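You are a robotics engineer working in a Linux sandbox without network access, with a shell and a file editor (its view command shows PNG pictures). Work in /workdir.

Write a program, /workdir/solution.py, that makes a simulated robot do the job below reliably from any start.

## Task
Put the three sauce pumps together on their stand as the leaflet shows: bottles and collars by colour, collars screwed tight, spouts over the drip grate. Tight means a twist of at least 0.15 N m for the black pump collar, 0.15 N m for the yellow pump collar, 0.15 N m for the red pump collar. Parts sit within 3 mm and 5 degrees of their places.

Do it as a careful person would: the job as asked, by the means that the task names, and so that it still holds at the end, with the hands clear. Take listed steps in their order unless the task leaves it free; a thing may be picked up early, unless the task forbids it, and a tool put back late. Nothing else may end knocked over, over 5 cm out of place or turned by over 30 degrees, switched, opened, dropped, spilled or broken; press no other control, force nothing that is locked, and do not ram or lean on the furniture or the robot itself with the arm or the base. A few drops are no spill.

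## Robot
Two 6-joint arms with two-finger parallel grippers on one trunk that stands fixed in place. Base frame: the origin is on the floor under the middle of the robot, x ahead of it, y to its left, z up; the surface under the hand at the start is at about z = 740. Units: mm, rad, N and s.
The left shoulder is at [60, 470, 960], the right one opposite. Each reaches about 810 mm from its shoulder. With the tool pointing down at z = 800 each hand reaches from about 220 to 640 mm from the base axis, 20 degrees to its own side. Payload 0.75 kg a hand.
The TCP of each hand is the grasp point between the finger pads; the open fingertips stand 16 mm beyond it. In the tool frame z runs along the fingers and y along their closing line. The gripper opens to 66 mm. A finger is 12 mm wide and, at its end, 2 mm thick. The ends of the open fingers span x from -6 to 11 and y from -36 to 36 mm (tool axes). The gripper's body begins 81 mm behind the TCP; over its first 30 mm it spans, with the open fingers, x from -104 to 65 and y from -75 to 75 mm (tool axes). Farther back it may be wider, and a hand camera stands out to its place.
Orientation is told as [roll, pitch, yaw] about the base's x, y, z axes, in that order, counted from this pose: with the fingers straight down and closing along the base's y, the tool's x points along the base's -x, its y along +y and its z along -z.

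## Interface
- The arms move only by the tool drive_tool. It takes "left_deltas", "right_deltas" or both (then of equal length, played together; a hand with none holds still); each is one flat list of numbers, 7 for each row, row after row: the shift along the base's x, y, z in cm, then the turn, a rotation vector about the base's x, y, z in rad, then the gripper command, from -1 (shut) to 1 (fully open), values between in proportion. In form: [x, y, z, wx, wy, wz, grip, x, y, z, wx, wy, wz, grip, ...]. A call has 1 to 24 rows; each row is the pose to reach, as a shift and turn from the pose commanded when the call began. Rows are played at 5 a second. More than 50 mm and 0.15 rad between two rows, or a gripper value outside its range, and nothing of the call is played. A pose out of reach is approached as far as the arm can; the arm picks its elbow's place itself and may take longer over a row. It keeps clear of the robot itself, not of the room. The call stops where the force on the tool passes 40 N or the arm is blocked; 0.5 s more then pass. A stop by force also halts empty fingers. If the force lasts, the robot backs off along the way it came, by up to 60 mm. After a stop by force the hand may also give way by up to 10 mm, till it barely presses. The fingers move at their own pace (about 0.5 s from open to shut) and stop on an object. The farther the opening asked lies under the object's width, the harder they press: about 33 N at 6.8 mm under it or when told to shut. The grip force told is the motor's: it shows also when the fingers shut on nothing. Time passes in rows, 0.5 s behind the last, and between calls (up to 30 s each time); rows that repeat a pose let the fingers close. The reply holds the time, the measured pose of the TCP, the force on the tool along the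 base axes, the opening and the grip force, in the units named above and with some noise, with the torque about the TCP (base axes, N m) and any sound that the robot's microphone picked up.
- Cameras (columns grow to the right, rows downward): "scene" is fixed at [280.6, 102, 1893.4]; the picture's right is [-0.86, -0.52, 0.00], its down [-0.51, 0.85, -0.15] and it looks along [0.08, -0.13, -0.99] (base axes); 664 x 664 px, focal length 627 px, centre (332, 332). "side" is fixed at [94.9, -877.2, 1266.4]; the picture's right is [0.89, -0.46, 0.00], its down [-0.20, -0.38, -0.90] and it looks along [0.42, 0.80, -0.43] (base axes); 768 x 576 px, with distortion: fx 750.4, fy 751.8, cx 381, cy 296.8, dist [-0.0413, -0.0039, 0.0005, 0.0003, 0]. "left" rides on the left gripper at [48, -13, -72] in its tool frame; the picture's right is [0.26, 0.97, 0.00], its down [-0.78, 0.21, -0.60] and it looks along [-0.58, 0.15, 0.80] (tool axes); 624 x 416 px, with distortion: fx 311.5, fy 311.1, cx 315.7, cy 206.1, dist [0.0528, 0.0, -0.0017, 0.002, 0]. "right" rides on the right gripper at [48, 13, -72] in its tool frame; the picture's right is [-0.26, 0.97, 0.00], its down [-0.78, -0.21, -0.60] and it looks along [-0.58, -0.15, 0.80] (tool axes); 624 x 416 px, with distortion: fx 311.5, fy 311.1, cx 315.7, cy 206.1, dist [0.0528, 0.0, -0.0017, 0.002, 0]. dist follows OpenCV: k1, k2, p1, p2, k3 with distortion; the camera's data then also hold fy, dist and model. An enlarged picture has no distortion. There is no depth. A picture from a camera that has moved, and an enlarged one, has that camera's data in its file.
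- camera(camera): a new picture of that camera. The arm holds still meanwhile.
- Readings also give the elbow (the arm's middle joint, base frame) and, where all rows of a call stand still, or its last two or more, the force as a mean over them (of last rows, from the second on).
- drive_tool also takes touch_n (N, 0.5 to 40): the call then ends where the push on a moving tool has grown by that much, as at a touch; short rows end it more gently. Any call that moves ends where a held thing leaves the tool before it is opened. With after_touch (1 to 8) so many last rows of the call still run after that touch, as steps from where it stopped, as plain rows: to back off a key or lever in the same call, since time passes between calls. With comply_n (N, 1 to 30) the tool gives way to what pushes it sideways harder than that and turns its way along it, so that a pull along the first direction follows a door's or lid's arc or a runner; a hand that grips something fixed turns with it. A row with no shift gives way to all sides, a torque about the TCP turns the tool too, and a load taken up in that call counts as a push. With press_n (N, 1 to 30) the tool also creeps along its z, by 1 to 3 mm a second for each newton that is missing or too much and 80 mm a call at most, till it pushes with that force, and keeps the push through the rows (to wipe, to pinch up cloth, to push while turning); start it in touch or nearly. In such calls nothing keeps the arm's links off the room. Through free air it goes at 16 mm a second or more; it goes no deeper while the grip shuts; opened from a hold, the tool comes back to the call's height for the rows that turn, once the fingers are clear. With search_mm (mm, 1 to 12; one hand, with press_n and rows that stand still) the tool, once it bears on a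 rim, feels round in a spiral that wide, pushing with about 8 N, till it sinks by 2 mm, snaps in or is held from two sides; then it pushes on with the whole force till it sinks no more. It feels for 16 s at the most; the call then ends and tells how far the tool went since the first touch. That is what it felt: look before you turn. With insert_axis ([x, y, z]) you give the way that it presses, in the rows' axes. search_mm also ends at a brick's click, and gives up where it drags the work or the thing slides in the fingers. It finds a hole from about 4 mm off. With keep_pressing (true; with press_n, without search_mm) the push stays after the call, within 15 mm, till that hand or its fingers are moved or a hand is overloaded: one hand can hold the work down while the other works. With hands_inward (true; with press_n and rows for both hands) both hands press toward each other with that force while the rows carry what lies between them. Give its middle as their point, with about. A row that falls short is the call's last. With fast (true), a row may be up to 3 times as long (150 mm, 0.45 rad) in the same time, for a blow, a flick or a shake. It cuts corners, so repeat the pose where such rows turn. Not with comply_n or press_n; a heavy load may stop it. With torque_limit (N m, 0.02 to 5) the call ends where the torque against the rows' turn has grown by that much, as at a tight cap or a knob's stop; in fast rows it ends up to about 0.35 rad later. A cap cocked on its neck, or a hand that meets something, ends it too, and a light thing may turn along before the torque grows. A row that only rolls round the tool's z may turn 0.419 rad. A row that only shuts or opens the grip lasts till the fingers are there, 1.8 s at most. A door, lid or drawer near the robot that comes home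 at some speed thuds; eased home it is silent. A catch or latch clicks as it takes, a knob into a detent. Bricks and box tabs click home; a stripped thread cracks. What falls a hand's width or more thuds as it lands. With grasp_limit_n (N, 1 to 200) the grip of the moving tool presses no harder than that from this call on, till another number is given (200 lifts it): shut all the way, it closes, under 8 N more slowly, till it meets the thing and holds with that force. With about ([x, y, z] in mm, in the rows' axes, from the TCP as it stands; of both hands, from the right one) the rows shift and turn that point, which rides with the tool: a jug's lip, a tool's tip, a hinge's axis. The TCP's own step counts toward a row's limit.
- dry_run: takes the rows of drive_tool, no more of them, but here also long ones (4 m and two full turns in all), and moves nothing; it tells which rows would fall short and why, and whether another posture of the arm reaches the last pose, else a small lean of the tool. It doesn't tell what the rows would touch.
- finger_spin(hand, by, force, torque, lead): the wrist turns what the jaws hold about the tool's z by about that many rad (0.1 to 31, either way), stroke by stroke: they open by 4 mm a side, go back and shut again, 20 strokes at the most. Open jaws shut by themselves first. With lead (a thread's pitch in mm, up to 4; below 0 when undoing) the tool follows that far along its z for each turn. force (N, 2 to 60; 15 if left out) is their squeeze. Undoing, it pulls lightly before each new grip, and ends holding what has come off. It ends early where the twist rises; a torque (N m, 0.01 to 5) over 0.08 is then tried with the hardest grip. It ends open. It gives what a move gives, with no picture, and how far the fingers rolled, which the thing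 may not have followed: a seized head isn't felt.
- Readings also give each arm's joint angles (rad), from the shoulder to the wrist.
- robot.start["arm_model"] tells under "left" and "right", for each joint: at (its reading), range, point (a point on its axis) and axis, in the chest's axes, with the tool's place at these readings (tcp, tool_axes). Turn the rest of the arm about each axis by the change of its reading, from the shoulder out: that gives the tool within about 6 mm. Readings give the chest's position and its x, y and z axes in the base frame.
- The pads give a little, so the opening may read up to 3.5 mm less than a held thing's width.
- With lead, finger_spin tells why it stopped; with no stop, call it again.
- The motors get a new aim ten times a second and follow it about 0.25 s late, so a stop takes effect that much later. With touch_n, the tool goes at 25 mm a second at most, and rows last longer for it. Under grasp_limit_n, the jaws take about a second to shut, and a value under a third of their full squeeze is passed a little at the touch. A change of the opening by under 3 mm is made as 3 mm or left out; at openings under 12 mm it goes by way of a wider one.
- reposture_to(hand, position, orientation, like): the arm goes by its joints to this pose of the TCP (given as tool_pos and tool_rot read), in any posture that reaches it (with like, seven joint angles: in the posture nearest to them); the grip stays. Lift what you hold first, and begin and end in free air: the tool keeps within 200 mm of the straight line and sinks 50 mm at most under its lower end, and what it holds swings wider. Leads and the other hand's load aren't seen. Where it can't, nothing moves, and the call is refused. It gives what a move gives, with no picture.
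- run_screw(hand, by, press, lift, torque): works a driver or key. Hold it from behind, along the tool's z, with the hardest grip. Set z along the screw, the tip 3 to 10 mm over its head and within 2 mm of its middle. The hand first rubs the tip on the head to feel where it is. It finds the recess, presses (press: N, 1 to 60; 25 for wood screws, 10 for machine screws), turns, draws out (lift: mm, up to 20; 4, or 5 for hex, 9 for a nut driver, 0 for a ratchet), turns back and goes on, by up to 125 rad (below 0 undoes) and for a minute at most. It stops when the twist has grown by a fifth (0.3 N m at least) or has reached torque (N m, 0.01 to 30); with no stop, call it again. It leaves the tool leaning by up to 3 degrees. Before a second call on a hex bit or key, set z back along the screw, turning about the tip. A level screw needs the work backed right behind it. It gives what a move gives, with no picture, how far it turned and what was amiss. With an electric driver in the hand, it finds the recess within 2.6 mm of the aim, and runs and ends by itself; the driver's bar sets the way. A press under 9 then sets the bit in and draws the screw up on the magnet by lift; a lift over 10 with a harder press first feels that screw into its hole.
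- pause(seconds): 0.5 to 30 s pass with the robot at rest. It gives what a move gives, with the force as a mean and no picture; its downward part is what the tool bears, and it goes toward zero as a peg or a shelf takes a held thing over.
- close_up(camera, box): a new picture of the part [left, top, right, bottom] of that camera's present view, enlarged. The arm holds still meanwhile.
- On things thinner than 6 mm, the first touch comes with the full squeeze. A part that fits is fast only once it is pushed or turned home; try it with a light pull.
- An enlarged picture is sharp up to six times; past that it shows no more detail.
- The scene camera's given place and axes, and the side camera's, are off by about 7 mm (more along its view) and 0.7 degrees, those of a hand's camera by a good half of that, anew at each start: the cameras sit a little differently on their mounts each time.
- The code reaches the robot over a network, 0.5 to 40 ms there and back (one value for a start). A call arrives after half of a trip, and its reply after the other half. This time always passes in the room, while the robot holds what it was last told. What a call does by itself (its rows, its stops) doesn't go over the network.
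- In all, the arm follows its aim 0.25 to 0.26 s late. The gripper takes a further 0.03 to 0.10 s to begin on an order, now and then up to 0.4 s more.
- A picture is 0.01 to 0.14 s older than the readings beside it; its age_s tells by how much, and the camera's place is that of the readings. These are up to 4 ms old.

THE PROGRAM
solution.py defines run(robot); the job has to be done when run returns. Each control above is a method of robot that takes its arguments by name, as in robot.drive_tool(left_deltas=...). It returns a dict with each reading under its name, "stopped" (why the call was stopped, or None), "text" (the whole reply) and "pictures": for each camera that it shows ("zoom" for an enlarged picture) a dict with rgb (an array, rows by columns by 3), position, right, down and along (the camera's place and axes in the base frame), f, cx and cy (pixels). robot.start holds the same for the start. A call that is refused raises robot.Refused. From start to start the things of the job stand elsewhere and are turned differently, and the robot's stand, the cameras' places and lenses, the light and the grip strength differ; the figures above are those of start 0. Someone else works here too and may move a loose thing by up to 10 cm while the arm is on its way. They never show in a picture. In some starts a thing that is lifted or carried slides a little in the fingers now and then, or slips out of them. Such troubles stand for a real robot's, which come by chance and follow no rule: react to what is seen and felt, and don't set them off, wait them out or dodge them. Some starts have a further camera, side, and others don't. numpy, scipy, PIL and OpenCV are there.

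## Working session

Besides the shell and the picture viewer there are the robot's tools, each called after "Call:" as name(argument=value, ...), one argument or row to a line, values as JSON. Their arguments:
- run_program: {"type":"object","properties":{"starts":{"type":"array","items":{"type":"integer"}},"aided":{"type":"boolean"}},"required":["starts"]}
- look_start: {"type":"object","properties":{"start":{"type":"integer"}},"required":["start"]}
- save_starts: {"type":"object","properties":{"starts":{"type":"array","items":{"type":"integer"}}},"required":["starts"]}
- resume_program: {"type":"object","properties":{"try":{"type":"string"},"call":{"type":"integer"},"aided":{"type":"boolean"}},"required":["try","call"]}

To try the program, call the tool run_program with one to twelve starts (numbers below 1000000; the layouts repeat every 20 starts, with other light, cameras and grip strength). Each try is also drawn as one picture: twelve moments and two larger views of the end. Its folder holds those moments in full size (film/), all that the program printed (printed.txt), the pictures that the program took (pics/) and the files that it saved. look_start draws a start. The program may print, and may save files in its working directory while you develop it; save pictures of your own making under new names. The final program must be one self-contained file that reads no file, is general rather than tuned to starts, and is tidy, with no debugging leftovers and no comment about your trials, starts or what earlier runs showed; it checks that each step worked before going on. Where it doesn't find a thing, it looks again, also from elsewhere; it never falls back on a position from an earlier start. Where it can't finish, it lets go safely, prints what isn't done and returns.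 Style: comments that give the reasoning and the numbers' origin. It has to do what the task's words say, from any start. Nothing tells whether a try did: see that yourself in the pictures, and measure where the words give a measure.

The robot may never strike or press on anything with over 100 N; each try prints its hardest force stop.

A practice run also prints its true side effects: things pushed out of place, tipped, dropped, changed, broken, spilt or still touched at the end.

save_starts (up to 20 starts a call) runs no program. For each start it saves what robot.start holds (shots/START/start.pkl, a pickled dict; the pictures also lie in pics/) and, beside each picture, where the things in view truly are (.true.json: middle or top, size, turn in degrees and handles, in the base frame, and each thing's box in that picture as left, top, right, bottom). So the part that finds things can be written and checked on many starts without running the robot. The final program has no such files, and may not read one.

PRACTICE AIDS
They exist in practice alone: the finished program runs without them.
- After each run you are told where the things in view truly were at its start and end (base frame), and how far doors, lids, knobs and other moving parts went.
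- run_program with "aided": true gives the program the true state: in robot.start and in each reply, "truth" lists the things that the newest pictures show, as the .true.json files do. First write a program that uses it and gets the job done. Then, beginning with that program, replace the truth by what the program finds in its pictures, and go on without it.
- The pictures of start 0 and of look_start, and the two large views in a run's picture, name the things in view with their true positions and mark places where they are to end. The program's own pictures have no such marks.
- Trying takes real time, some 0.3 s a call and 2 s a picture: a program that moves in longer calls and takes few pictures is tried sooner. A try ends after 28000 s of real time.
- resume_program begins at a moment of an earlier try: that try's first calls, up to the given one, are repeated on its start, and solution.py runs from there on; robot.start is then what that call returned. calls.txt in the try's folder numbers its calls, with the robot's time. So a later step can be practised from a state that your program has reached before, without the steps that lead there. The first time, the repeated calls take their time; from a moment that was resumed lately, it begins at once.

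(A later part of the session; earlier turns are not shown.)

```bash
cd /workdir && cat src/b_things.py
```

```text
# ---------------------------------------------------------------------------
# The things of the job, with the sizes measured in enlarged pictures of them.
# Each has its origin under its middle, and z up as it stands when fitted.
# ---------------------------------------------------------------------------

ROUND = [rz(a) @ Y for a in np.arange(36) * np.pi / 18]  # closing lines across something round


class Kind:
    """symmetry is how often the shape repeats in a turn about z (0: it is round).
    A rest is a direction of the thing that may point up as it lies about; odd rests are rarer.
    The first rests, flat in number, are those on the bare table.
    A grip is a point, the closing lines through it, the width there, how far the fingertips
    go beyond the point, and a cost.
    seat is the height of the fitted thing over the table, mouth how far above that it meets
    the opening that it goes into, and entry how deep it must be in before it is let go.
    The landmark is the part of the shape whose edges are trusted in a close look."""

    def __init__(self, name, shape, symmetry, rests, odd_rests=(), grips=(), flat=1, seat=0.0, mouth=0.0, entry=0.0, landmark=None):
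        self.name, self.shape, self.symmetry, self.rests, self.odd_rests = name, shape, symmetry, rests, odd_rests
        self.landmark = landmark or shape
        self.grips, self.flat, self.seat, self.mouth, self.entry = grips, flat, seat, mouth, entry

    def grasps(self):
        """The tool's poses in the thing's frame, pointed in steps of 10 degrees about each closing
        line, and for each of them the width and the cost. Those are left out in which the
        hand would meet another part of the thing first."""
        poses, numbers, own = [], [], [(self.shape, np.eye(4))] * (self is not STAND)
        for point, lines, width, depth, cost in self.grips:
            for a in np.arange(36) * np.pi / 18:
                for y in lines:
                    R = frame(y, Z if abs(y[2]) < 0.9 else Y)[:, [1, 2, 0]] @ ry(a)
                    T = pose(point + R @ (Z * depth - TIP), R)
                    if self.symmetry or y is lines[0]:
                        free = clearance(gripper(T, width + 1), own, 0, -np.inf) >= 0
                    if free:
                        poses.append(T)
                        numbers.append((width, cost))
        return np.array(poses), *np.transpose(numbers)

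    def turns(self, free=False):
        """The turns about z that leave it as it is; if free, any."""
        count = 18 if free or not self.symmetry else self.symmetry
        turns = np.array([pose(R=rz(2 * np.pi * k / count)) for k in range(count)])
        if self.shape.wire:  # a spring may also go in end for end
            return np.vstack([turns, turns @ pose(2 * self.shape.middle, rx(np.pi))])
        return turns


def leaning(*degrees):
    return [ry(rad(d)) @ Z for d in degrees]


POCKETS = {"black": (-85, 28.5), "yellow": (0, 28.5), "red": (85, 28.5)}  # as on the leaflet and the labels
PLATE, BLOCK_TOP, GUTTER_Y, NECK_TOP = 6.0, 34.0, -43.5, 108.0
PITCH, THREAD = 3.0, 6.0  # a collar laid on its neck goes down 6 mm in two turns

# The plate and the gutter's frame are bright metal, whose highlights shift their edges.
_block = slab(PLATE, BLOCK_TOP, (128, 37), 5, (0, 28.5))
_pockets = [ring(BLOCK_TOP, 4.7, (28, 28), at) for at in POCKETS.values()]
STAND = Kind("stand", Shape([block((-130, 130), (-67, 67), (0, PLATE)), _block], _pockets + [ring(10, 0.1, (113, 20), (0, GUTTER_Y))]),
             1, [Z], grips=[((x, 28.5, 24), [X, -X], 29, 4, 0) for x in (-42.5, 42.5)], landmark=Shape([_block], _pockets))

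GUTTER = Kind("gutter", Shape([np.vstack([ring(0, 2, (110.1, 17.1)), slab(1, 16, (111, 18), 3), ring(17, 2, (110.1, 17.1))])],
                              [ring(17, 1.5, (108.4, 15.4))], blur=0.4), 2, [Z], [Y],
              [((0, 0, 13), [Y, -Y], 36, 3.5, 0), ((0, 0, 8.5), [Z, -Z], 17, 2, 1)], seat=PLATE, mouth=4, entry=3.5)

GRATE = Kind("grate", Shape([slab(0, 3, (107, 14), 3), slab(3, 21, (12, 4), 1.2)],
                            [ring(3, 6, at=(28 * k, 0)) for k in (-3, -2, -1, 1, 2, 3)]), 2, [Z], [(0, 0.87, -0.5)],
             [((0, 0, 13), [Y, -Y], 8, 5, 0)], seat=PLATE + 12, mouth=5, entry=3)

BOTTLE = Kind("bottle", Shape(
    [np.vstack([ring(0, 6.5, (25, 25)), slab(2.5, 81.5, (27.5, 27.5), 8), ring(84.5, 8, (22, 22))]),
     lathe((82, 14.5), (102, 14.5))], [ring(102, 10.75)]), 4, [Z, X],
    [rz(a) @ up for up in leaning(10) for a in np.arange(8) * np.pi / 4] + leaning(84, 96),
    [((0, 0, 68), [X, Y, -X, -Y], 55, 6, 0), ((0, 0, 94), ROUND, 29, 5, 0.6)], flat=2, seat=PLATE, mouth=28, entry=26)

BARREL = Kind("barrel", Shape([lathe((0, 4), (50, 4)), lathe((50, 4), (56, 10), (90, 10)), lathe((90, 13.5), (93, 13.5))],
                              [ring(93, 6.65)]), 0, leaning(86, 0, 55, 120), leaning(25, 40, 70, 103, 135, 150, 180),
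              [((0, 0, z), ROUND, 20, 4.5, (76 - z) / 30) for z in (66, 71, 76)] + [((0, 0, 91.5), ROUND, 27, 7, 0.5)],
              seat=NECK_TOP - 90, mouth=90, entry=55)

_turns = np.linspace(0, 7 * 2 * np.pi, 170)
SPRING = Kind("spring", Shape([lathe((0, 6), (22, 6))], coil=(
    np.column_stack([5.4 * np.cos(_turns), 5.4 * np.sin(_turns), np.linspace(0.6, 21.4, len(_turns))]), 0.6)), 0, [Z, X],
    leaning(45), [((0, 0, z), ROUND, 12, depth, cost) for z in (5.5, 16.5) for depth, cost in ((3.5, 0), (1, 0.4))],
    flat=2, seat=NECK_TOP + 3 - 33, mouth=33, entry=5,
    landmark=Shape([lathe((0, 5.4), (0.6, 6), (21.4, 6), (22, 5.4))], [ring(0, 4.7), ring(22, 4.7)], blur=0.3))

COLLAR = Kind("collar", Shape([lathe((0, 18.6), (17, 18.6)), lathe((17, 9.7), (24, 9.7))],
                              [ring(24, 6.5), ring(0, 15)]), 0, [Z], [X, -Z, *leaning(15)],
              [((0, 0, 10), ROUND, 37.2, 5, 0)], seat=NECK_TOP + 3 - 14, mouth=14, entry=3)

# The spout points along -y, as it does on the stand.
_stem, _cap = lathe((0, 4.8), (1.2, 6), (45.3, 6)), lathe((45.3, 11.8), (46.5, 13), (58.8, 13), (60, 11.8))
_spout = [rod((0, -10, 52.3), (0, -62, 52.3), 3.4), rod((0, -62, 52.3), (0, -69.4, 43.4), 3.4)]
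CAP, SPOUT = Shape([_cap], blur=0.25), Shape(_spout, blur=0.25)
HEAD = Kind("head", Shape([_stem, _cap, *_spout], blur=0.25), 1, [(1, 0.15, 0.15), (-1, 0.15, 0.15), Z],
            [d for d in itertools.product((-1, 0, 1), repeat=3) if any(d)],
            [((0, 0, 53), [rz(rad(a)) @ x for a in (0, -15, 15, -30, 30) for x in (X, -X)], 26, 5, 0)]
            + [((0, 0, z), ROUND, 12, 3.5, 0.3 + (34 - z) / 30) for z in (22, 26, 30, 34)]
            + [((0, y, 52.3), [rx(np.pi / 2) @ line for line in ROUND], 6.8, 3, 0.9) for y in (-28, -42)],
            flat=2, seat=SPRING.seat + 22, mouth=21, entry=6)

BOARD = Kind("board", Shape([slab(0, 8, (160, 135), 14.5)]), 2, [Z])

_rails = ((90, 15, 38, 4.3), (20, 15, 30, 6.4), (-109, 12.5, 12, 6.4))  # x, half width, top, holes' radius
RACK = Kind("rack", Shape(
    [slab(0, 8, (160, 135), 14.5)] + [block((x - w, x + w), (-119, 119), (8, top)) for x, w, top, _ in _rails],
    [ring(top, r, at=(x, y)) for x, _, top, r in _rails for y in (-85, 0, 85)]), 1, [Z])

# An A3 sheet that leans back at 60 degrees on a prop; the origin is the middle of its foot.
LEAFLET = Kind("leaflet", Shape([np.vstack([block((0, 220), (-220, 220), [0]), block([149], (-220, 220), [257])])]), 1, [Z])
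```

```bash
cd /workdir && cat src/c_vision.py
```

```text
# ---------------------------------------------------------------------------
# Pictures, and fitting shapes to their edges
# ---------------------------------------------------------------------------

BINS = 8  # edges are told apart by their direction, in steps of 22.5 degrees

# By brightness, green over red and blue over green, each 1 for the table. The bounds lie
# between the values that the things show in light and in shade.
TINTS = {"yellow": lambda r, gr, bg: (bg < 0.38) & (gr > 0.62),
         "red": lambda r, gr, bg: gr < 0.47,
         "black": lambda r, gr, bg: (r < 0.42) & (gr > 0.83) & (bg > 0.75),
         "wood": lambda r, gr, bg: (gr > 0.6) & (gr < 0.87) & (bg > 0.45) & (bg < 0.83),
         "grey": lambda r, gr, bg: (r > 0.3) & (gr > 0.87) & (bg > 0.82),
         "any": lambda r, gr, bg: r > 0}


class Picture:
    """A picture without distortion, and the pose of its camera (x right, y down, z along)."""

    def __init__(self, rgb, focal, centre, T, blockers=()):
        self.rgb, self.focal, self.centre, self.T = rgb, focal, np.asarray(centre, float), T
        self.size = np.array(rgb.shape[1::-1])
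        self.blockers = list(blockers)  # shapes and poses of the grippers when it was taken
        self.known = []                 # shapes and poses whose own edges are accounted for,
        self.covered = []               # and those that account for all edges within them
        self.white = None               # the table's colour as this camera shows it

    @classmethod
    def of(cls, shot, T, blockers=()):
        # The robot counts from the corner of the first pixel, the arrays from its middle.
        return cls(np.ascontiguousarray(shot["rgb"], np.uint8), shot["f"], [shot["cx"] - 0.5, shot["cy"] - 0.5], T, blockers)

    @property
    def eye(self):
        return self.T[:3, 3]

    def pixels(self, points):
        p = (np.asarray(points) - self.eye) @ self.T[:3, :3]
        return p[..., :2] / np.maximum(p[..., 2:], 1e-3) * self.focal + self.centre

    def rays(self, pixels):
        d = (np.asarray(pixels, float) - self.centre) / self.focal
        return np.concatenate([d, np.ones_like(d[..., :1])], -1) @ self.T[:3, :3].T

    def on_plane(self, pixels, point, normal=Z):
        d = self.rays(pixels)
        return self.eye + d * ((point - self.eye) @ normal / (d @ normal))[..., None]

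    def scale(self, point):
        """Pixels per mm at that point."""
        return self.focal / max((point - self.eye) @ self.T[:3, 2], 1.0)

    def inside(self, pixels, border=0):
        return np.all((pixels >= border) & (pixels <= self.size - 1 - border), -1)

    def box(self, point=None, half=None):
        """The box for an enlargement about a point. Past six times it would show nothing more."""
        if point is None:
            return [0, 0, *self.size.tolist()]
        reach = np.clip(half * self.scale(point) / self.size[1], 1 / 12, 1 / 2) * self.size
        middle = np.clip(self.pixels(point) + 0.5, reach, self.size - reach)
        return np.r_[middle - reach, middle + reach].tolist()

    def around(self, point, half):
        """The part that shows half (mm) to all sides of a point."""
        corners = self.pixels(point + half * unit(block((-1, 0, 1), (-1, 0, 1), (-1, 0, 1))) @ self.T[:3, :3].T)
        low = np.clip(corners.min(0), 0, self.size - 16).astype(int)
        high = np.clip(corners.max(0), low + 16, self.size).astype(int)
        part = Picture(self.rgb[low[1]:high[1], low[0]:high[0]], self.focal, self.centre - low, self.T, self.blockers)
        part.known, part.covered, part.white = self.known, self.covered, self.white
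        return part

    def tinted(self, tint, pixels):
        """Whether these pixels have that tint, judged by their ratios to the table's colour."""
        at = np.clip(pixels + 0.5, 0, self.size - 1).astype(int)
        r, g, b = np.moveaxis((self.soft[at[..., 1], at[..., 0]] + 4) / self.white, -1, 0)
        return TINTS[tint](r, g / r, b / g)

    def soft(self):
        return cv2.GaussianBlur(self.rgb.astype(np.float32), (0, 0), 1.0)

    def edges(self):
        """Strength (in units of the grain) and direction of the steepest change of colour.
        The logarithm makes edges in shadow count as much as those in the light, and taking
        off the surroundings' mean leaves out soft shadows and the wood's figure."""
        level = np.log(self.soft + 25)
        gx, gy = cv2.Sobel(level, -1, 1, 0, scale=1 / 8), cv2.Sobel(level, -1, 0, 1, scale=1 / 8)
        xx, yy, xy = (cv2.transform(a * b, np.full((1, 3), 1 / 3)) for a, b in ((gx, gx), (gy, gy), (gx, gy)))
        strength = np.sqrt((xx + yy) / 2 + np.hypot((xx - yy) / 2, xy))
        grain = 1.4 * np.percentile(strength[::3, ::3], 25) + 0.001
        strength = np.maximum(strength - 0.7 * cv2.GaussianBlur(strength, (0, 0), 2.5), 0) / grain
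        return strength, np.arctan2(2 * xy, xx - yy) / 2

    def nearest(self):
        """For each direction, how many quarter pixels it is to the next such edge."""
        strength, turn = self.edges
        parts = [np.int16(np.minimum(strength, 200) * 100 * f(turn)) for f in (np.cos, np.sin)]
        thin = cv2.Canny(*parts, 130, 260, L2gradient=True) > 0
        for shape, T in self.known:
            middle = apply(T, shape.middle)
            if self.inside(self.pixels(middle), -shape.radius * self.scale(middle)):
                points, normals = self.outline(shape, T, count=int(25 * shape.radius))
                wide = 1.3 * self.scale(middle)
                u, v = np.clip(self.pixels(points)[:, None, None] + 0.5 + normals[:, None, None] * np.arange(-wide, wide, 0.7)[:, None]
                               + normals[:, None, None, ::-1] * [1, -1] * np.linspace(-wide, wide, 5)[:, None, None],
                               0, self.size - 1).astype(int).T
                along = np.abs(np.cos(turn[v, u]) * normals[:, 0] + np.sin(turn[v, u]) * normals[:, 1]) > 0.9
                thin[v[along], u[along]] = False
        cover = np.zeros(thin.shape, np.uint8)
        for shape, T in self.covered:
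            for hull in shape.hulls:
                rim = cv2.convexHull(np.int32(self.pixels(apply(T, hull.points)) + 0.5))
                cv2.polylines(cv2.fillConvexPoly(cover, rim, 1), [rim], True, 1, int(2 * self.scale(T[:3, 3])) + 1)
        thin &= cover == 0
        lower = np.floor(turn * (BINS / np.pi)).astype(np.int8) % BINS
        return np.array([cv2.convertScaleAbs(cv2.distanceTransform(
            np.uint8(~(thin & ((lower == k) | (lower == (k - 1) % BINS)))), cv2.DIST_L2, 3), alpha=4) for k in range(BINS)])

    def visible(self, shape, T, others, count):
        """Those of so many edge points (base frame) that show, and the edges' normals in the picture."""
        points, along = shape.outline(apply(inverse(T), self.eye), count)
        points, along = apply(T, points), along @ T[:3, :3].T
        seen = self.inside(self.pixels(points), 3)
        seen[seen] = ~hidden(points[seen], self.eye, [*self.blockers, *others])
        points, along = points[seen], along[seen]
        return points, unit(self.pixels(points + 0.1 * along) - self.pixels(points))[:, ::-1] * [1, -1]

    def outline(self, shape, T, others=(), count=240):
        """The same, with more points where little of the shape shows."""
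        points, normals = self.visible(shape, T, others, count)
        if 0 < len(points) < 0.35 * count:
            return self.visible(shape, T, others, int(count * min(0.45 * count / len(points), 5)))
        return points, normals

    def move(self, M):
        """Correct the pose of the camera, and so of the fingers beside it."""
        self.T, self.blockers = M @ self.T, [(shape, M @ T) for shape, T in self.blockers]

    def agreement(self, shape, T, others=()):
        """The share of the visible outline that lies on edges, beyond what would by chance."""
        points, normals = self.outline(shape, T, others, 300)
        if len(points) < 50:
            return 0.0
        scale = self.scale(apply(T, shape.middle))
        aside = np.array([0, -3.5, -2, 2, 3.5])[:, None, None] * max(scale, 2)
        at = np.clip(self.pixels(points) + aside * normals + 0.5, 0, self.size - 1).astype(int)
        near = self.nearest[direction_bins(normals), at[..., 1], at[..., 0]] / 4
        on = np.exp(-0.5 * (near / np.hypot(1.1, 0.3 * scale)) ** 2).mean(1)
        return on[0] - 0.6 * on[1:].mean()

    def evidence(self, shape, T, others=()):
        """The agreement, weighted so that of two poses the one that explains more edges wins."""
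        length = len(self.visible(shape, T, others, 300)[0]) / 300 * shape.showing(apply(inverse(T), self.eye))[-1]
        return self.agreement(shape, T, others) * min(length / shape.radius / 9, 1.5) ** 0.4

    def offsets(self, pixels, normals, reach):
        """How far along each normal the most telling edge within reach lies, and how clear it is."""
        steps = np.arange(-np.ceil(reach) - 2, np.ceil(reach) + 3)
        at = (pixels[:, None] + normals[:, None] * steps[:, None]).astype(np.float32)
        sideways = (normals[:, None, ::-1] * [1.5, -1.5]).astype(np.float32)
        colours = sum(cv2.remap(self.soft, at + k * sideways, None, cv2.INTER_LINEAR, borderMode=cv2.BORDER_REPLICATE)
                      for k in (-1, 0, 1))
        change = norm(colours[:, 2:] - colours[:, :-2], axis=-1)
        strength, turn = (cv2.remap(layer, at[:, 2:-2], None, cv2.INTER_NEAREST) for layer in self.edges)
        agree = np.abs(np.cos(turn) * normals[:, :1] + np.sin(turn) * normals[:, 1:]) > 0.88
        tops = (change[:, 1:-1] >= change[:, 2:]) & (change[:, 1:-1] > change[:, :-2]) & agree & (strength > 0.7)
        clear = tops * strength / (strength + 1.5)
        exact = steps[2:-2] + peak(change[:, :-2], change[:, 1:-1], change[:, 2:])
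        best = np.arange(len(pixels)), (clear * np.exp(-2 * np.minimum((exact / reach) ** 2, 20))).argmax(1)
        return np.where(clear[best] > 0, exact[best], 0), clear[best]


def hidden(points, eye, others):
    """Which points these shapes hide from the eye, with a margin for their own uncertainty."""
    sight, behind = unit(points - eye), np.zeros(len(points), bool)
    for shape, T in others:
        near = ~behind & (norm(np.cross(sight, apply(T, shape.middle) - eye), axis=1) < shape.radius)
        if near.any():
            back = inverse(T)
            behind[near] = shape.hides(apply(back, eye), apply(back, points[near] - 2 * sight[near]), 0.5)
    return behind


def peak(before, at, after):
    """Where a parabola through three neighbouring values has its top."""
    return 0.5 * (before - after) / np.minimum(before - 2 * at + after, -1e-9)


def told_pose(shot):
    """The camera's pose as the robot tells it."""
    u, _, vt = np.linalg.svd(np.column_stack([shot["right"], shot["down"], shot["along"]]))
    return pose(shot["position"], u @ vt)


def freedom(shift, turn, axes=np.eye(3)):
    """The spread of a pose: so many mm along, and so many rad about, each of these axes."""
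    spread = np.zeros((6, 6))
    spread[:3, :3], spread[3:, 3:] = axes * shift, axes * turn
    return spread


def stepped(shape, T, step):
    """T shifted, and turned about the shape's middle."""
    middle, R = apply(T, shape.middle), rotation(step[3:])
    return pose(middle + step[:3] + R @ (T[:3, 3] - middle), R @ T[:3, :3])


def direction_bins(normals):
    return np.round(np.arctan2(normals[:, 1], normals[:, 0]) * (BINS / np.pi)).astype(int) % BINS


def search(shape, T, pictures, spread, others=()):
    """A swarm of poses about T closes in on the one whose outline lies best on the edges,
    while the distance at which an edge still counts shrinks. It is given in units of the spread."""
    chance = np.random.default_rng(1)
    middle = apply(T, shape.middle)
    width = max(norm(spread[:3], axis=1).max(), 0.6 * shape.radius * norm(spread[3:], axis=1).max())
    swarm, lead = chance.normal(size=(700, 6)), np.zeros(6)
    swarm[0] = 0
    for generation, slack in enumerate(np.geomspace(max(width / 3, 0.8), 0.5, 9)):
        if generation % 3 == 0:
            best = stepped(shape, T, spread @ lead)
            views = [(picture, *picture.outline(shape, best, others, 110)) for picture in pictures]
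            unturn = T @ inverse(best)
        steps = swarm @ spread.T
        turns = Rotation.from_rotvec(steps[:, 3:]).as_matrix()
        total, counted = 0, 1e-9
        for picture, points, normals in views:
            moved = (apply(unturn, points) - middle) @ turns.transpose(0, 2, 1) + (middle + steps[:, None, :3])
            at = np.clip(picture.pixels(moved) + 0.5, 0, picture.size - 1).astype(int)
            worth = np.exp(-0.5 * (np.arange(256) / 4 / min(np.hypot(slack * picture.scale(middle), 0.8), 25)) ** 2)
            total = total + worth[picture.nearest[direction_bins(normals), at[..., 1], at[..., 0]]].sum(1)
            counted += len(points)
        leaders = swarm[np.argsort(0.004 * (swarm**2).sum(1) - total / counted)[:30]]
        lead = leaders[0]
        a, b, c = leaders[np.int_(30 * chance.random((3, 260)) ** 1.5)]
        swarm = np.vstack([leaders, a + 0.6 * (b - c) * chance.random((260, 1))
                           + chance.normal(size=(260, 6)) * chance.random((260, 1)) * 2 * slack / width])
    return lead


def polish(shape, origin, pictures, spread, others=(), reaches=(1.5, 1.0, 0.7, 0.5, 0.4), doubt=0.0, lead=np.zeros(6)):
    """Least squares on the edges' exact places. Each picture may be off sideways by about doubt
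    (mm), and is moved to agree."""
    T, x = stepped(shape, origin, spread @ lead), np.r_[lead, np.zeros(2 * len(pictures))]
    for reach in reaches:
        middle = apply(T, shape.middle)
        normal, right = np.eye(len(x)), -x
        for k, picture in enumerate(pictures):
            points, normals = picture.outline(shape, T, others, 400)
            if len(points) < 12:
                continue
            scale = picture.scale(middle)
            pixels, window = picture.pixels(points), np.hypot(reach * scale, 1.5)
            offsets, clear = picture.offsets(pixels, normals, window)
            slope = np.column_stack([((picture.pixels(points + 0.01 * d) - pixels) * normals).sum(1) for d in np.eye(3)]) * 100
            J = np.zeros((len(points), len(x)))
            J[:, :6] = np.hstack([slope, np.cross(points - middle, slope)]) @ spread
            J[:, 6 + 2 * k:8 + 2 * k] = -doubt * slope @ picture.T[:3, :2]
            close = 1 / (1 + (2 * offsets / window) ** 2) ** 2
            # Neighbouring points err together: a picture counts as 30 independent ones,
            # each good to a third of a pixel and to the shape's own blur.
            weight = clear * close * (30 / 400) / (0.33**2 + (shape.blur * scale) ** 2)
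            normal, right = normal + J.T @ (J * weight[:, None]), right + J.T @ (weight * offsets)
        step = np.linalg.solve(normal, right)
        x = x + step
        T = stepped(shape, origin, spread @ x[:6])
        for picture, off in zip(pictures, step[6:].reshape(-1, 2)):
            picture.move(pose(picture.T[:3, :2] @ off * doubt))
    return T


def fit(shape, T, pictures, spread, others=(), doubt=0.0):
    """The pose near T in which the shape best fits the pictures."""
    reach = shape.radius + 2 * norm(spread[:3], axis=1).max() + 8
    pictures = [picture.around(apply(T, shape.middle), reach) for picture in pictures]
    return polish(shape, T, pictures, spread, others, doubt=doubt, lead=search(shape, T, pictures, spread, others))


def from_above(pictures, low, high, scale):
    """What pictures from one eye show of a rectangle of the table, as one picture looking
    straight down, in which a flat thing has the same size everywhere."""
    eye, size = pictures[0].eye, np.int_(np.subtract(high, low)[::-1] * scale)
    view = Picture(np.zeros((size[1], size[0], 3), np.uint8), scale * (eye[2] - TABLE), scale * (high - eye[:2])[::-1],
                   pose(eye, frame(-Z, -Y)), pictures[0].blockers)
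    for picture in pictures:
        corners = np.float32([[0, 0], [1, 0], [1, 1], [0, 1]]) * picture.size * 0.2 + picture.size * 0.4
        H = cv2.getPerspectiveTransform(np.float32(corners), np.float32(view.pixels(eye + picture.rays(corners))))
        shrink = picture.scale(np.r_[np.add(low, high) / 2, TABLE]) / scale
        source = cv2.GaussianBlur(picture.rgb, (0, 0), 0.4 * shrink) if shrink > 1.5 else picture.rgb
        covered = cv2.warpPerspective(np.ones(source.shape[:2], np.uint8), H, size, flags=cv2.INTER_NEAREST) > 0
        view.rgb[covered] = cv2.warpPerspective(source, H, size, flags=cv2.INTER_CUBIC, borderMode=cv2.BORDER_REPLICATE)[covered]
    colours = view.rgb[::5, ::5].reshape(-1, 3)
    view.white = np.median(colours[colours[:, 2] >= np.percentile(colours[colours[:, 0] > 0, 2], 65)], 0) + 4.0
    return view


def resting(kind, up, at, step, all_round=False):
    """The kind's poses on the table with its middle at a place, turned in steps of this angle
    (all round, or until they look the same again)."""
    R = frame(up, Y if abs(unit(up)[1]) < 0.9 else X).T
    middle = np.r_[at, TABLE - ((kind.shape.corners - kind.shape.middle) @ R[2]).min()]
    period = 2 * np.pi / (kind.symmetry or 1e9) if abs(R[2, 2]) > 0.999 and not all_round else 2 * np.pi
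    return [pose(middle - rz(yaw) @ R @ kind.shape.middle, rz(yaw) @ R)
            for yaw in np.linspace(0, period, 1 + int(period / step), endpoint=False)]


def spot(view, kind, tint, rests, at, half, count):
    """For each rest, the likeliest poses of a kind within half (mm) of a place in a view from
    above, with their scores: its outline is slid over the edges in steps of 2 mm."""
    centre = np.r_[at, TABLE]
    scale = view.scale(centre)
    cells, spare = int(half / 2), int(kind.shape.radius * 0.65) + 6
    grid = np.arange(-cells - spare, cells + spare + 1) * 2.0
    part = view.around(centre, grid[-1])
    u, v = np.clip(np.int_(part.pixels(centre)[:, None] + grid * scale + 0.5), 0, part.size[:, None] - 1)
    worth = np.uint8(250 * np.exp(-0.5 * (np.arange(256) / 4 / scale / 1.6) ** 2))
    # In a tangle of edges anything fits, so part of what fits by chance is taken off.
    maps = [np.int16(m) - 0.6 * cv2.GaussianBlur(m, (0, 0), 3.5) for m in worth[part.nearest[:, v[:, None], u]]]
    off_colour = ~part.tinted(tint, np.stack(np.meshgrid(u, v), -1))
    if off_colour.mean() > 0.999:
        return []
    windows = np.lib.stride_tricks.sliding_window_view(np.int16([*maps, off_colour]), (2 * cells + 1,) * 2, (1, 2))
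    origin, found = view.pixels(centre), []

    def cells_of(pixels):
        return np.clip(np.round((pixels - origin) / scale / 2).astype(int) + spare, 0, 2 * spare).T[::-1]

    for rest in rests:
        poses = resting(kind, rest, at, 4.5 / kind.shape.radius)
        best, which = np.full(windows.shape[-2:], -1.0), np.zeros(windows.shape[-2:], int)
        for k, T in enumerate(poses):
            points, along = kind.shape.outline(apply(inverse(T), view.eye), 64 if kind.shape.radius < 100 else 110)
            pixels, ahead = view.pixels(apply(T, [points, points + 0.1 * along]))
            bins = direction_bins((ahead - pixels)[:, ::-1] * [1, -1])
            score = windows[(bins, *cells_of(pixels))].sum(0, dtype=np.int16) / (250 * len(points))
            if tint != "any":
                score -= 0.5 * windows[(BINS, *cells_of(view.pixels(apply(T, kind.shape.core))))].mean(0)
            which[score > best], best = k, np.maximum(best, score)
        rows, columns = np.nonzero(best == cv2.dilate(best, np.ones((7, 7))))
        for k in np.argsort(-best[rows, columns])[:count]:
            T = poses[which[rows[k], columns[k]]]
            middle = apply(T, kind.shape.middle)
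            moved = view.on_plane(view.pixels(middle) + 2 * scale * (np.array([columns[k], rows[k]]) - cells), middle)
            found.append((best[rows[k], columns[k]], shifted(T, moved - middle)))
    return found
```

```bash
cd /workdir && cat src/d_arm.py src/e_calibration.py
```

```text
# ---------------------------------------------------------------------------
# Moving an arm
# ---------------------------------------------------------------------------

OPEN = 66.0
TRACE = []


class Arm:
    """One arm. Poses given to it and told by it are true ones: the calibration supplies the
    offsets between the motors' readings and the links, and the place of the hand's camera.
    What error is left is put down to the shoulder's place, and corrected at each close look."""

    def __init__(self, robot, hand):
        self.robot, self.hand = robot, hand
        self.base = self.base_at_stand = SHOULDER[hand]
        self.offsets = np.zeros(6)
        self.read(robot.start)
        self.lag = np.zeros(6)  # command minus reading, joint by joint,
        self.sure = 0           # and for how many more calls that may be trusted
        self.way = np.zeros(6)  # the side to which each joint's play is taken up
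        self.opening = OPEN     # the opening asked for
        self.load = None        # the thing in the fingers,
        self.grasp = None       # and the tool's pose in its frame
        self.lens = Picture.of(robot.start["pictures"][hand], told_pose(robot.start["pictures"][hand]))
        self.told_mount = inverse(forward(self.base, self.motors)) @ self.lens.T
        self.mount = self.told_mount
        self.aim = np.zeros(6), np.eye(3)  # a posture, and the turn that its last picture needed

    def read(self, reply):
        """The tool's place is told more finely than the joints, so the two are merged."""
        hand = self.hand
        q = np.array(reply[hand + "_joint angles"], float)[[0, 1, 3, 4, 5, 6]] * MIRROR[hand]
        told = pose(reply[hand + "_tool_pos"], Rotation.from_euler("xyz", reply[hand + "_tool_rot"]).as_matrix() @ DOWN)
        self.motors = self.motors_for(told, q)
        self.width = reply[hand + "_width"]
        self.reply = reply

    def motors_for(self, told, q):
        weight = np.r_[[10.0] * 3, [1000.0] * 3]  # one over the steps of 0.1 mm and 1 mrad
        A = np.vstack([jacobian(q) * weight[:, None], 300 * np.eye(6)])
        b = np.r_[gap(forward(SHOULDER[self.hand], q), told) * weight, np.zeros(6)]
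        return q + np.linalg.lstsq(A, b, rcond=None)[0]

    @property
    def q(self):
        return self.motors + self.offsets

    @property
    def tool(self):
        return forward(self.base, self.q)

    @property
    def carried(self):
        return self.tool @ inverse(self.grasp)

    def body(self, q=None, opening=None):
        """The shapes and poses of the forearm, the gripper and its load."""
        forearm, tool = links(self.base, self.q if q is None else q)
        load = [(self.load.shape, tool @ inverse(self.grasp))] if self.load else []
        return [(ARM_TUBE, forearm), *gripper(tool, self.width if opening is None else opening), *load]

    def play(self, q):
        """By how much the command leads a joint that has moved backward and forward, as measured
        with small steps in many postures. The shoulder's share grows with the reach that it bears."""
        reach = norm(apply(forward(0, q), Z * -100)[:2])
        return np.array([[-3, -5 - 0.081 * reach, -12.5, -2, -4, -2.5], [3, 5.5 - 0.0195 * reach, 0, 2.5, 1, 3]]) / 1000

    def commands(self, path):
        """The motor commands that take the links through these joint vectors. A row that taking
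        up the play would make too long (50 mm, 0.15 rad) is split."""
        lag, before, out = self.lag, self.q, [self.motors + self.lag]
        for q in path:
            back, ahead = self.play(q)
            # A step of under 1.5 mrad does not call for all of the play to be taken up.
            share = np.clip(np.abs(q - before) / 0.0015, 0, 1) ** 2
            lag = lag + share * (np.where(q > before, ahead, back) - lag)
            command, before = q - self.offsets + lag, q
            step = gap(forward(0, out[-1]), forward(0, command))
            out += list(np.linspace(out[-1], command, 2 + int(max(norm(step[:3]) / 47, norm(step[3:]) / 0.14)))[1:])
        return out[1:]

    def rows(self, commands):
        start = forward(0, self.motors + self.lag)
        steps = [gap(start, forward(0, q)) for q in commands]
        return [float(v) for step in steps for v in (*step[:3] / 10, *step[3:], np.clip(2 * self.opening / OPEN - 1, -1, 1))]

    def played(self, reply, last_command=None):
        """Book a call. Where it ended early or led the arm itself, the command rests about where the arm does."""
        self.read(reply)
        if last_command is None or reply["stopped"] or "out of reach" in reply["text"] or np.abs(last_command - self.motors).max() > 0.15:
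            self.lag, self.sure = np.zeros(6), 0
        else:
            self.lag, self.sure = last_command - self.motors, max(self.sure - 1, 0)

    def make_sure(self):
        """Rows count from the command, which no reading tells, and so their small errors add up.
        A move to a given pose fixes it. In free air only."""
        if not self.sure:
            command = self.motors + self.lag
            told = forward(SHOULDER[self.hand], command)
            with contextlib.suppress(self.robot.Refused):
                reply = self.robot.reposture_to(hand=self.hand, position=told[:3, 3].tolist(),
                                                orientation=Rotation.from_matrix(told[:3, :3] @ DOWN).as_euler("xyz").tolist(),
                                                like=np.insert(self.motors * MIRROR[self.hand], 2, 0).tolist())
                self.sure = 30
                note("  resync", self.hand, np.subtract(reply[self.hand + "_tool_pos"], self.reply[self.hand + "_tool_pos"]), self.lag * 1000)
                self.played(reply, command)

    def drive(self, commands, opening=None, **options):
        """Play motor commands in calls of up to 24 rows."""
        self.opening = self.opening if opening is None else opening
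        for first in range(0, len(commands), 24):
            part = commands[first:first + 24]
            reply = self.robot.drive_tool(**{self.hand + "_deltas": self.rows(part)}, **options)
            self.played(reply, None if "press_n" in options else part[-1])
            if reply["stopped"]:
                raise Trouble(reply["stopped"])

    def spaced(self, corners, pace=1.0):
        """Joint vectors along these corners, spaced for rows: at most 38 mm and 0.11 rad, which
        leaves room under the limits for the play to be taken up, and with shorter steps at both
        ends so that the soft arm does not swing."""
        dense = [self.q]
        for q in corners:
            dense += list(np.linspace(dense[-1], q, 2 + int(np.abs(q - dense[-1]).max() / 0.1))[1:])
        tools = [forward(0, q) for q in dense]
        length = [0.0]
        for i in range(1, len(dense)):
            step = gap(tools[i - 1], tools[i])
            length.append(length[-1] + 1e-9 + max(norm(step[:3]) / 38, norm(step[3:]) / 0.11,
                                                  np.abs(dense[i] - dense[i - 1]).max() / 0.22) / pace)
        total = length[-1]
        if total < 0.4:
            return [dense[-1]]
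        middle = np.linspace(0, total, 1 + int(np.ceil(total)))
        at = np.r_[middle[1] * 0.35, middle[1:-1], total - middle[1] * 0.35, total]
        return list(np.column_stack([np.interp(at, length, column) for column in np.transpose(dense)]))

    def follow(self, corners, pace=1.0, opening=None, **options):
        path = [self.q, *self.spaced(corners, pace)]
        self.way = np.sign(path[-1] - path[-2]) * (np.abs(path[-1] - path[-2]) > 0.001)
        self.drive(self.commands(path[1:]), opening, **options)

    def line(self, T, start=None):
        """Joint vectors along the straight way to T; None where the arm cannot follow it."""
        q = self.q if start is None else start
        origin = forward(self.base, q)
        step = gap(origin, T)
        count = 1 + int(max(norm(step[:3]) / 15, norm(step[3:]) / 0.1))
        path = []
        for i in range(1, count + 1):
            before, q = q, posture_near(self.base, nudged(origin, step * i / count), q)
            if not workable(q, -0.03) or np.abs(q - before).max() > 0.6:
                return None
            path.append(q)
        return path

    def straight(self, T, pace=1.0, opening=None, **options):
        path = self.line(T)
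        if path is None:
            raise Trouble(f"the {self.hand} arm cannot go straight to {np.round(T[:3, 3])}")
        self.follow(path, pace, opening, **options)

    def nudge(self, step, rows=1, then=(), opening=None, **options):
        """Move the command by a small step, and then to these shifts from there, leaving the play
        as it is taken up."""
        command = self.motors + self.lag
        steps = [np.multiply(step, k / rows) for k in range(1, rows + 1)] + [step + np.r_[shift, 0, 0, 0] for shift in then]
        path = [posture_near(0, nudged(forward(0, command), step), command) for step in steps]
        if np.isnan(path).any():
            raise Trouble(f"the {self.hand} arm is at the end of its reach")
        self.drive(path, opening, **options)

    def rise(self, height):
        """Up by the shoulder alone, which the arm can do even at the end of its reach."""
        self.follow([self.q - np.eye(6)[1] * height / norm((self.tool[:3, 3] - self.base)[:2])], pace=0.4)

    def roll(self, to):
        """Turn the last joint alone, for which a row may be 0.419 rad long."""
        command, by = self.motors + self.lag, to - self.q[5]
        self.drive([command + np.eye(6)[5] * a for a in np.linspace(0, by, 2 + int(abs(by) / 0.4))[1:]])

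    @property
    def lead(self):
        """The step from the reading to the command; against something, it is what presses."""
        return gap(forward(0, self.motors), forward(0, self.motors + self.lag))

    @property
    def pressing(self):
        """How far (mm) the command leads the tool beyond the joints' play; each mm presses with about 2 N."""
        return jacobian(self.q)[:3] @ (self.lag - np.clip(self.lag, *self.play(self.q)))

    def inch(self, shift, point, way, stride):
        """A small step of a point of the tool: this shift, and a stride along the way. Turning
        the shoulder or the elbow back jolts the tool, so the stride is varied to avoid that.
        A joint that must turn back has most of its play taken up first."""
        weight = np.r_[1, 1, 1, 100, 100, 100]
        J = jacobian(self.q, point) * weight[:, None]
        strides = stride * np.array([1, 1.3, 0.7, 1.6, 2])
        steps = (shift + np.outer(strides, np.r_[way, 0, 0, 0])) * weight @ np.linalg.solve(J.T @ J + 10 * np.eye(6), J.T).T
        turnings = (np.sign(steps) != self.way) & (np.abs(steps) * norm(J, axis=0) > 0.2)
        best = (turnings @ [0, 3, 1, 0, 0, 0]).argmin()
        step, turning, (back, ahead) = steps[best], turnings[best], self.play(self.q)
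        change = step + turning * 0.85 * (np.where(step > 0, ahead, back) - self.lag)
        self.way = np.where(turning, np.sign(step), self.way)
        rows = 1 + int(norm(J @ change) / 12)
        self.drive(list(self.motors + self.lag + np.linspace(0, 1, rows + 1)[1:, None] * change))

    def close_in(self, T, point=(0, 0, 0), way=-Z, stride=2.5, touch=0.0):
        """Inch along a way till the tool is at T, steering a point of it onto the line that leads there.
        Each call is carried out to about 0.4 mm, anew every time, so only part of a miss is corrected.
        It ends early where something holds the tool back, and tells how far was left to go. The play
        is uncertain by 4 mm, so that is heeded sooner in the last stretch (touch), where it is expected."""
        limit = 7 + np.clip(self.pressing @ way, 0, 8)
        for _ in range(60):
            miss = gap(self.tool @ pose(point), T @ pose(point))
            left = miss[:3] @ way
            TRACE.append(np.r_[-miss, self.q, self.lag, self.way, self.pressing @ way])
            if left < 0.7 or self.pressing @ way > (3 if left < touch else limit):
                break
            aside, turn = miss[:3] - left * way, miss[3:] * np.clip(norm(miss[3:]) / 0.015, 0, 0.7)
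            self.inch(np.r_[aside * np.clip(norm(aside) / 1.5, 0.5, 0.85), turn], point, way, min(left, stride))
        return left

    def grip(self, opening, **options):
        self.drive([self.motors + self.lag], opening, **options)

    def picture(self, centre=None, half=None):
        """The hand camera's whole view, or an enlargement that shows half (mm) about a point."""
        self.lens.T = self.tool @ self.mount
        shot = self.robot.close_up(camera=self.hand, box=self.lens.box(centre, half))["pictures"]["zoom"]
        # The arm creeps a little between calls; the picture's own pose tells where it was.
        motors = self.motors_for(told_pose(shot) @ inverse(self.told_mount), self.motors)
        self.lag, self.motors = self.lag + self.motors - motors, motors
        picture = Picture.of(shot, self.tool @ self.mount, fingers(self.tool, self.width))
        picture.motors, picture.hand = motors, self.hand
        return picture


def follow_together(moves):
    """Both arms go through their joint vectors at once; moves maps each arm to its corners."""
    plans = {arm: arm.commands(arm.spaced(corners)) for arm, corners in moves.items()}
    count = max(map(len, plans.values())) + 1
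    plans = {arm: plan + plan[-1:] * (count - len(plan)) for arm, plan in plans.items()}
    for first in range(0, count, 24):
        parts = {arm: plan[first:first + 24] for arm, plan in plans.items()}
        reply = next(iter(moves)).robot.drive_tool(**{arm.hand + "_deltas": arm.rows(part) for arm, part in parts.items()})
        for arm, part in parts.items():
            arm.played(reply, part[-1])
        if reply["stopped"]:
            raise Trouble(reply["stopped"])


def parked(hand):
    """Folded and turned outward, where the arm hides nothing on the table from the scene camera."""
    return np.array([1.3 * SIDE[hand], -0.4, 1.95, 0.0, 1.59, 0.0])


# ---------------------------------------------------------------------------
# Calibration. The hands lie degrees off their readings, but constant offsets of
# the joints and of the cameras' mounts explain that to a third of a pixel. They
# are found by looking at the leaflet's print from several postures.
# ---------------------------------------------------------------------------

class SceneCamera:
    def __init__(self, robot):
        self.robot = robot
        self.whole = Picture.of(robot.start["pictures"]["scene"], told_pose(robot.start["pictures"]["scene"]))

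    def enlarged(self, box):
        return Picture.of(self.robot.close_up(camera="scene", box=box)["pictures"]["zoom"], self.whole.T)

    def picture(self, centre=None, half=None):
        """The whole view, or an enlargement that shows half (mm) to all sides of a point."""
        return self.enlarged(self.whole.box(centre, half))

    def tiles(self, low, high):
        """Fourfold enlargements that cover a rectangle of the table."""
        xs, ys = np.meshgrid(*np.linspace(low, high, 30).T)
        pixels = self.whole.pixels(np.column_stack([xs.ravel(), ys.ravel(), np.full(xs.size, TABLE + 30)]))
        size = self.whole.size / 4
        return [self.enlarged(np.r_[cell * size, (cell + 1) * size].tolist())
                for cell in np.unique(pixels[self.whole.inside(pixels)] // size, axis=0)]


def grey(rgb):
    return cv2.normalize(cv2.cvtColor(rgb, cv2.COLOR_RGB2GRAY), None, 0, 255, cv2.NORM_MINMAX)


def find_leaflet(picture):
    """The middle of the densest cluster of corners behind the parts: that is the print."""
    corners = cv2.goodFeaturesToTrack(grey(picture.rgb), 1500, 0.02, 3).reshape(-1, 2)
    points = picture.on_plane(corners, Z * (TABLE + 100))
    points = points[(points[:, 0] > 600) & (np.abs(points[:, 1]) < 600)]
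    if len(points) < 50:
        raise Trouble("the leaflet is not in the scene camera's picture")
    middle = points[np.argmax([(norm(points - p, axis=1) < 130).sum() for p in points])]
    for _ in range(5):
        middle = points[norm(points - middle, axis=1) < 200].mean(0)
    return middle


class Calibration:
    # Unknowns: the leaflet's plane (lean, heading, x), the scene camera's error, then for each
    # arm its joints' offsets and its camera's error. Their spreads are the robot's stated ones.
    SPREAD = np.r_[0.2, 0.3, 60, [7] * 3, [0.01] * 3,
                   np.tile(np.r_[0.02, 0.008, 0.008, 0.04, 0.04, 0.04, [3] * 3, [0.006] * 3], 2)]

    def __init__(self, scene, arms):
        self.scene, self.arms = scene, arms
        self.told = scene.whole.T
        self.middle = find_leaflet(scene.picture())
        self.print = scene.picture(self.middle, 250)
        self.grey = grey(self.print.rgb)
        self.sift = cv2.SIFT_create(1500, contrastThreshold=0.02)
        self.keys = self.sift.detectAndCompute(self.grey, None)
        self.views = []
        self.x = np.zeros(len(self.SPREAD))

    def plane(self, x):
        lean, turn = rad(60) + x[0], x[1]
        return self.middle + X * x[2], rz(turn) @ ry(-lean) @ Z

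    def on_leaflet(self, pixels, x):
        self.print.T = nudged(self.told, x[3:9])
        return self.print.on_plane(pixels, *self.plane(x))

    def of_arm(self, hand, x):
        own = x[9:21] if hand == "left" else x[21:33]
        return own[:6], nudged(self.arms[hand].told_mount, own[6:])

    def predicted(self, picture, pixels, x):
        offsets, mount = self.of_arm(picture.hand, x)
        picture.T = forward(SHOULDER[picture.hand], picture.motors + offsets) @ mount
        return picture.pixels(self.on_leaflet(pixels, x))

    def match(self, picture):
        """Corners of the print and where this picture shows them; None if too few are found."""
        square = self.print.pixels(self.middle) + 100 * np.float32([[-1, -1], [1, -1], [1, 1], [-1, 1]])
        H = cv2.getPerspectiveTransform(np.float32(square), np.float32(self.predicted(picture, square, self.x)))
        view = grey(picture.rgb)

        def warped():
            return cv2.warpPerspective(view, H, self.grey.shape[::-1], flags=cv2.WARP_INVERSE_MAP | cv2.INTER_CUBIC)

        keys, descriptors = self.sift.detectAndCompute(warped(), None)
        if len(keys) < 20:
            return None
        pairs = [a for a, b in cv2.BFMatcher().knnMatch(descriptors, self.keys[1], 2) if a.distance < 0.85 * b.distance]
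        here = np.array([self.keys[0][m.trainIdx].pt for m in pairs]).reshape(-1, 2)
        there = np.array([keys[m.queryIdx].pt for m in pairs]).reshape(-1, 2)
        if len(here) < 14:
            return None
        correction, good = cv2.findHomography(here, there, cv2.USAC_MAGSAC, 3.0, maxIters=20000)
        if correction is None or good.sum() < 12:
            return None
        H = H @ correction
        # Key points are coarse; patches of the print, correlated, are good to a tenth of a pixel.
        soft = cv2.GaussianBlur(self.grey, (0, 0), 1.2)
        corners = cv2.goodFeaturesToTrack(soft, 400, 0.05, 8).reshape(-1, 2).astype(int)
        corners = corners[self.print.inside(corners, 20)]
        for _ in range(2):
            flat, found = warped(), []
            for u, v in corners:
                s = cv2.matchTemplate(flat[v - 18:v + 19, u - 18:u + 19], soft[v - 12:v + 13, u - 12:u + 13],
                                      cv2.TM_CCOEFF_NORMED)
                j, i = np.unravel_index(s.argmax(), s.shape)
                if s[j, i] > 0.8 and 0 < i < 12 and 0 < j < 12:
                    found.append([u, v, u + i - 6 + peak(*s[j, i - 1:i + 2]), v + j - 6 + peak(*s[j - 1:j + 2, i])])
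            if len(found) < 50:
                return None
            here, there = np.array(found)[:, :2], cv2.perspectiveTransform(np.array(found)[None, :, 2:], H)[0]
            H, good = cv2.findHomography(here, there, cv2.RANSAC, 0.7)
            if H is None or good.sum() < 45:
                return None
        keep = np.flatnonzero(good)
        keep = keep[np.linspace(0, len(keep) - 1, 40).astype(int)]
        return picture, here[keep], there[keep]

    def misses(self, x):
        return [self.predicted(picture, here, x) - there for picture, here, there in self.views]

    def solve(self):
        def residuals(y):
            # A view's corners share most of their error, so each counts as good to one pixel only.
            return np.concatenate([m.ravel() for m in self.misses(y * self.SPREAD)] + [y])

        self.x = least_squares(residuals, self.x / self.SPREAD, max_nfev=12).x * self.SPREAD
        self.scene.whole.T = nudged(self.told, self.x[3:9])
        for hand, arm in self.arms.items():
            arm.offsets, arm.mount = self.of_arm(hand, self.x)

    def station(self, arm, place, roll):
        """The arm's camera at this place relative to the leaflet, with the print in the upper
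        half of its picture, which the fingers leave free."""
        middle = self.plane(self.x)[0]
        eye = np.array([middle[0] - place[0], SIDE[arm.hand] * place[1], place[2]])
        camera = frame(middle - eye, np.cross(Z, middle - eye)) @ rz(SIDE[arm.hand] * roll) @ rx(-0.3)
        q = posture(arm.base, pose(eye, camera) @ inverse(arm.mount))
        return q if workable(q) else None

    def leaflet(self):
        """The leaflet's pose: the middle of its foot, from the print's outermost corners."""
        point, normal = self.plane(self.x)
        R = frame(Z, -normal)
        corners = self.on_leaflet(np.vstack([here for _, here, _ in self.views]), self.x)
        across = (corners - point) @ R[:, 1]
        foot = point + R[:, 1] * (across.min() + across.max()) / 2 + Z * (TABLE - point[2])
        return pose(foot + R[:, 0] * ((point - foot) @ normal / (R[:, 0] @ normal)), R)

    def run(self):
        # Back from the leaflet, out to the arm's side, height, and roll. These bend each joint
        # differently, and keep the fingers 60 mm over the bottles and the hands apart.
        stations = [(430, 380, 1090, 0.0), (300, 430, 1060, -0.7), (230, 300, 1120, 0.5), (330, 190, 1030, -0.5),
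                    (440, 170, 1100, 0.6), (470, 260, 1030, -0.2), (350, 300, 1180, 0.8), (300, 220, 1100, 0.0),
                    (400, 320, 1040, 0.4), (360, 260, 1130, -0.4)]
        for *place, roll in stations:
            moves = {arm: [q] for arm in self.arms.values() if (q := self.station(arm, place, roll)) is not None}
            if not moves:
                continue
            follow_together(moves)
            matches = [self.match(arm.picture()) for arm in moves]
            self.views += [m for m in matches if m]
            counts = [sum(view[0].hand == hand for view in self.views) for hand in self.arms]
            if any(matches) and (max(counts) <= 2 or min(counts) >= 6):
                self.solve()
            if min(counts) >= 6:
                break
        if min(sum(view[0].hand == hand for view in self.views) for hand in self.arms) < 4:
            raise Trouble("the hands' cameras did not see the leaflet often enough")
        self.solve()
```

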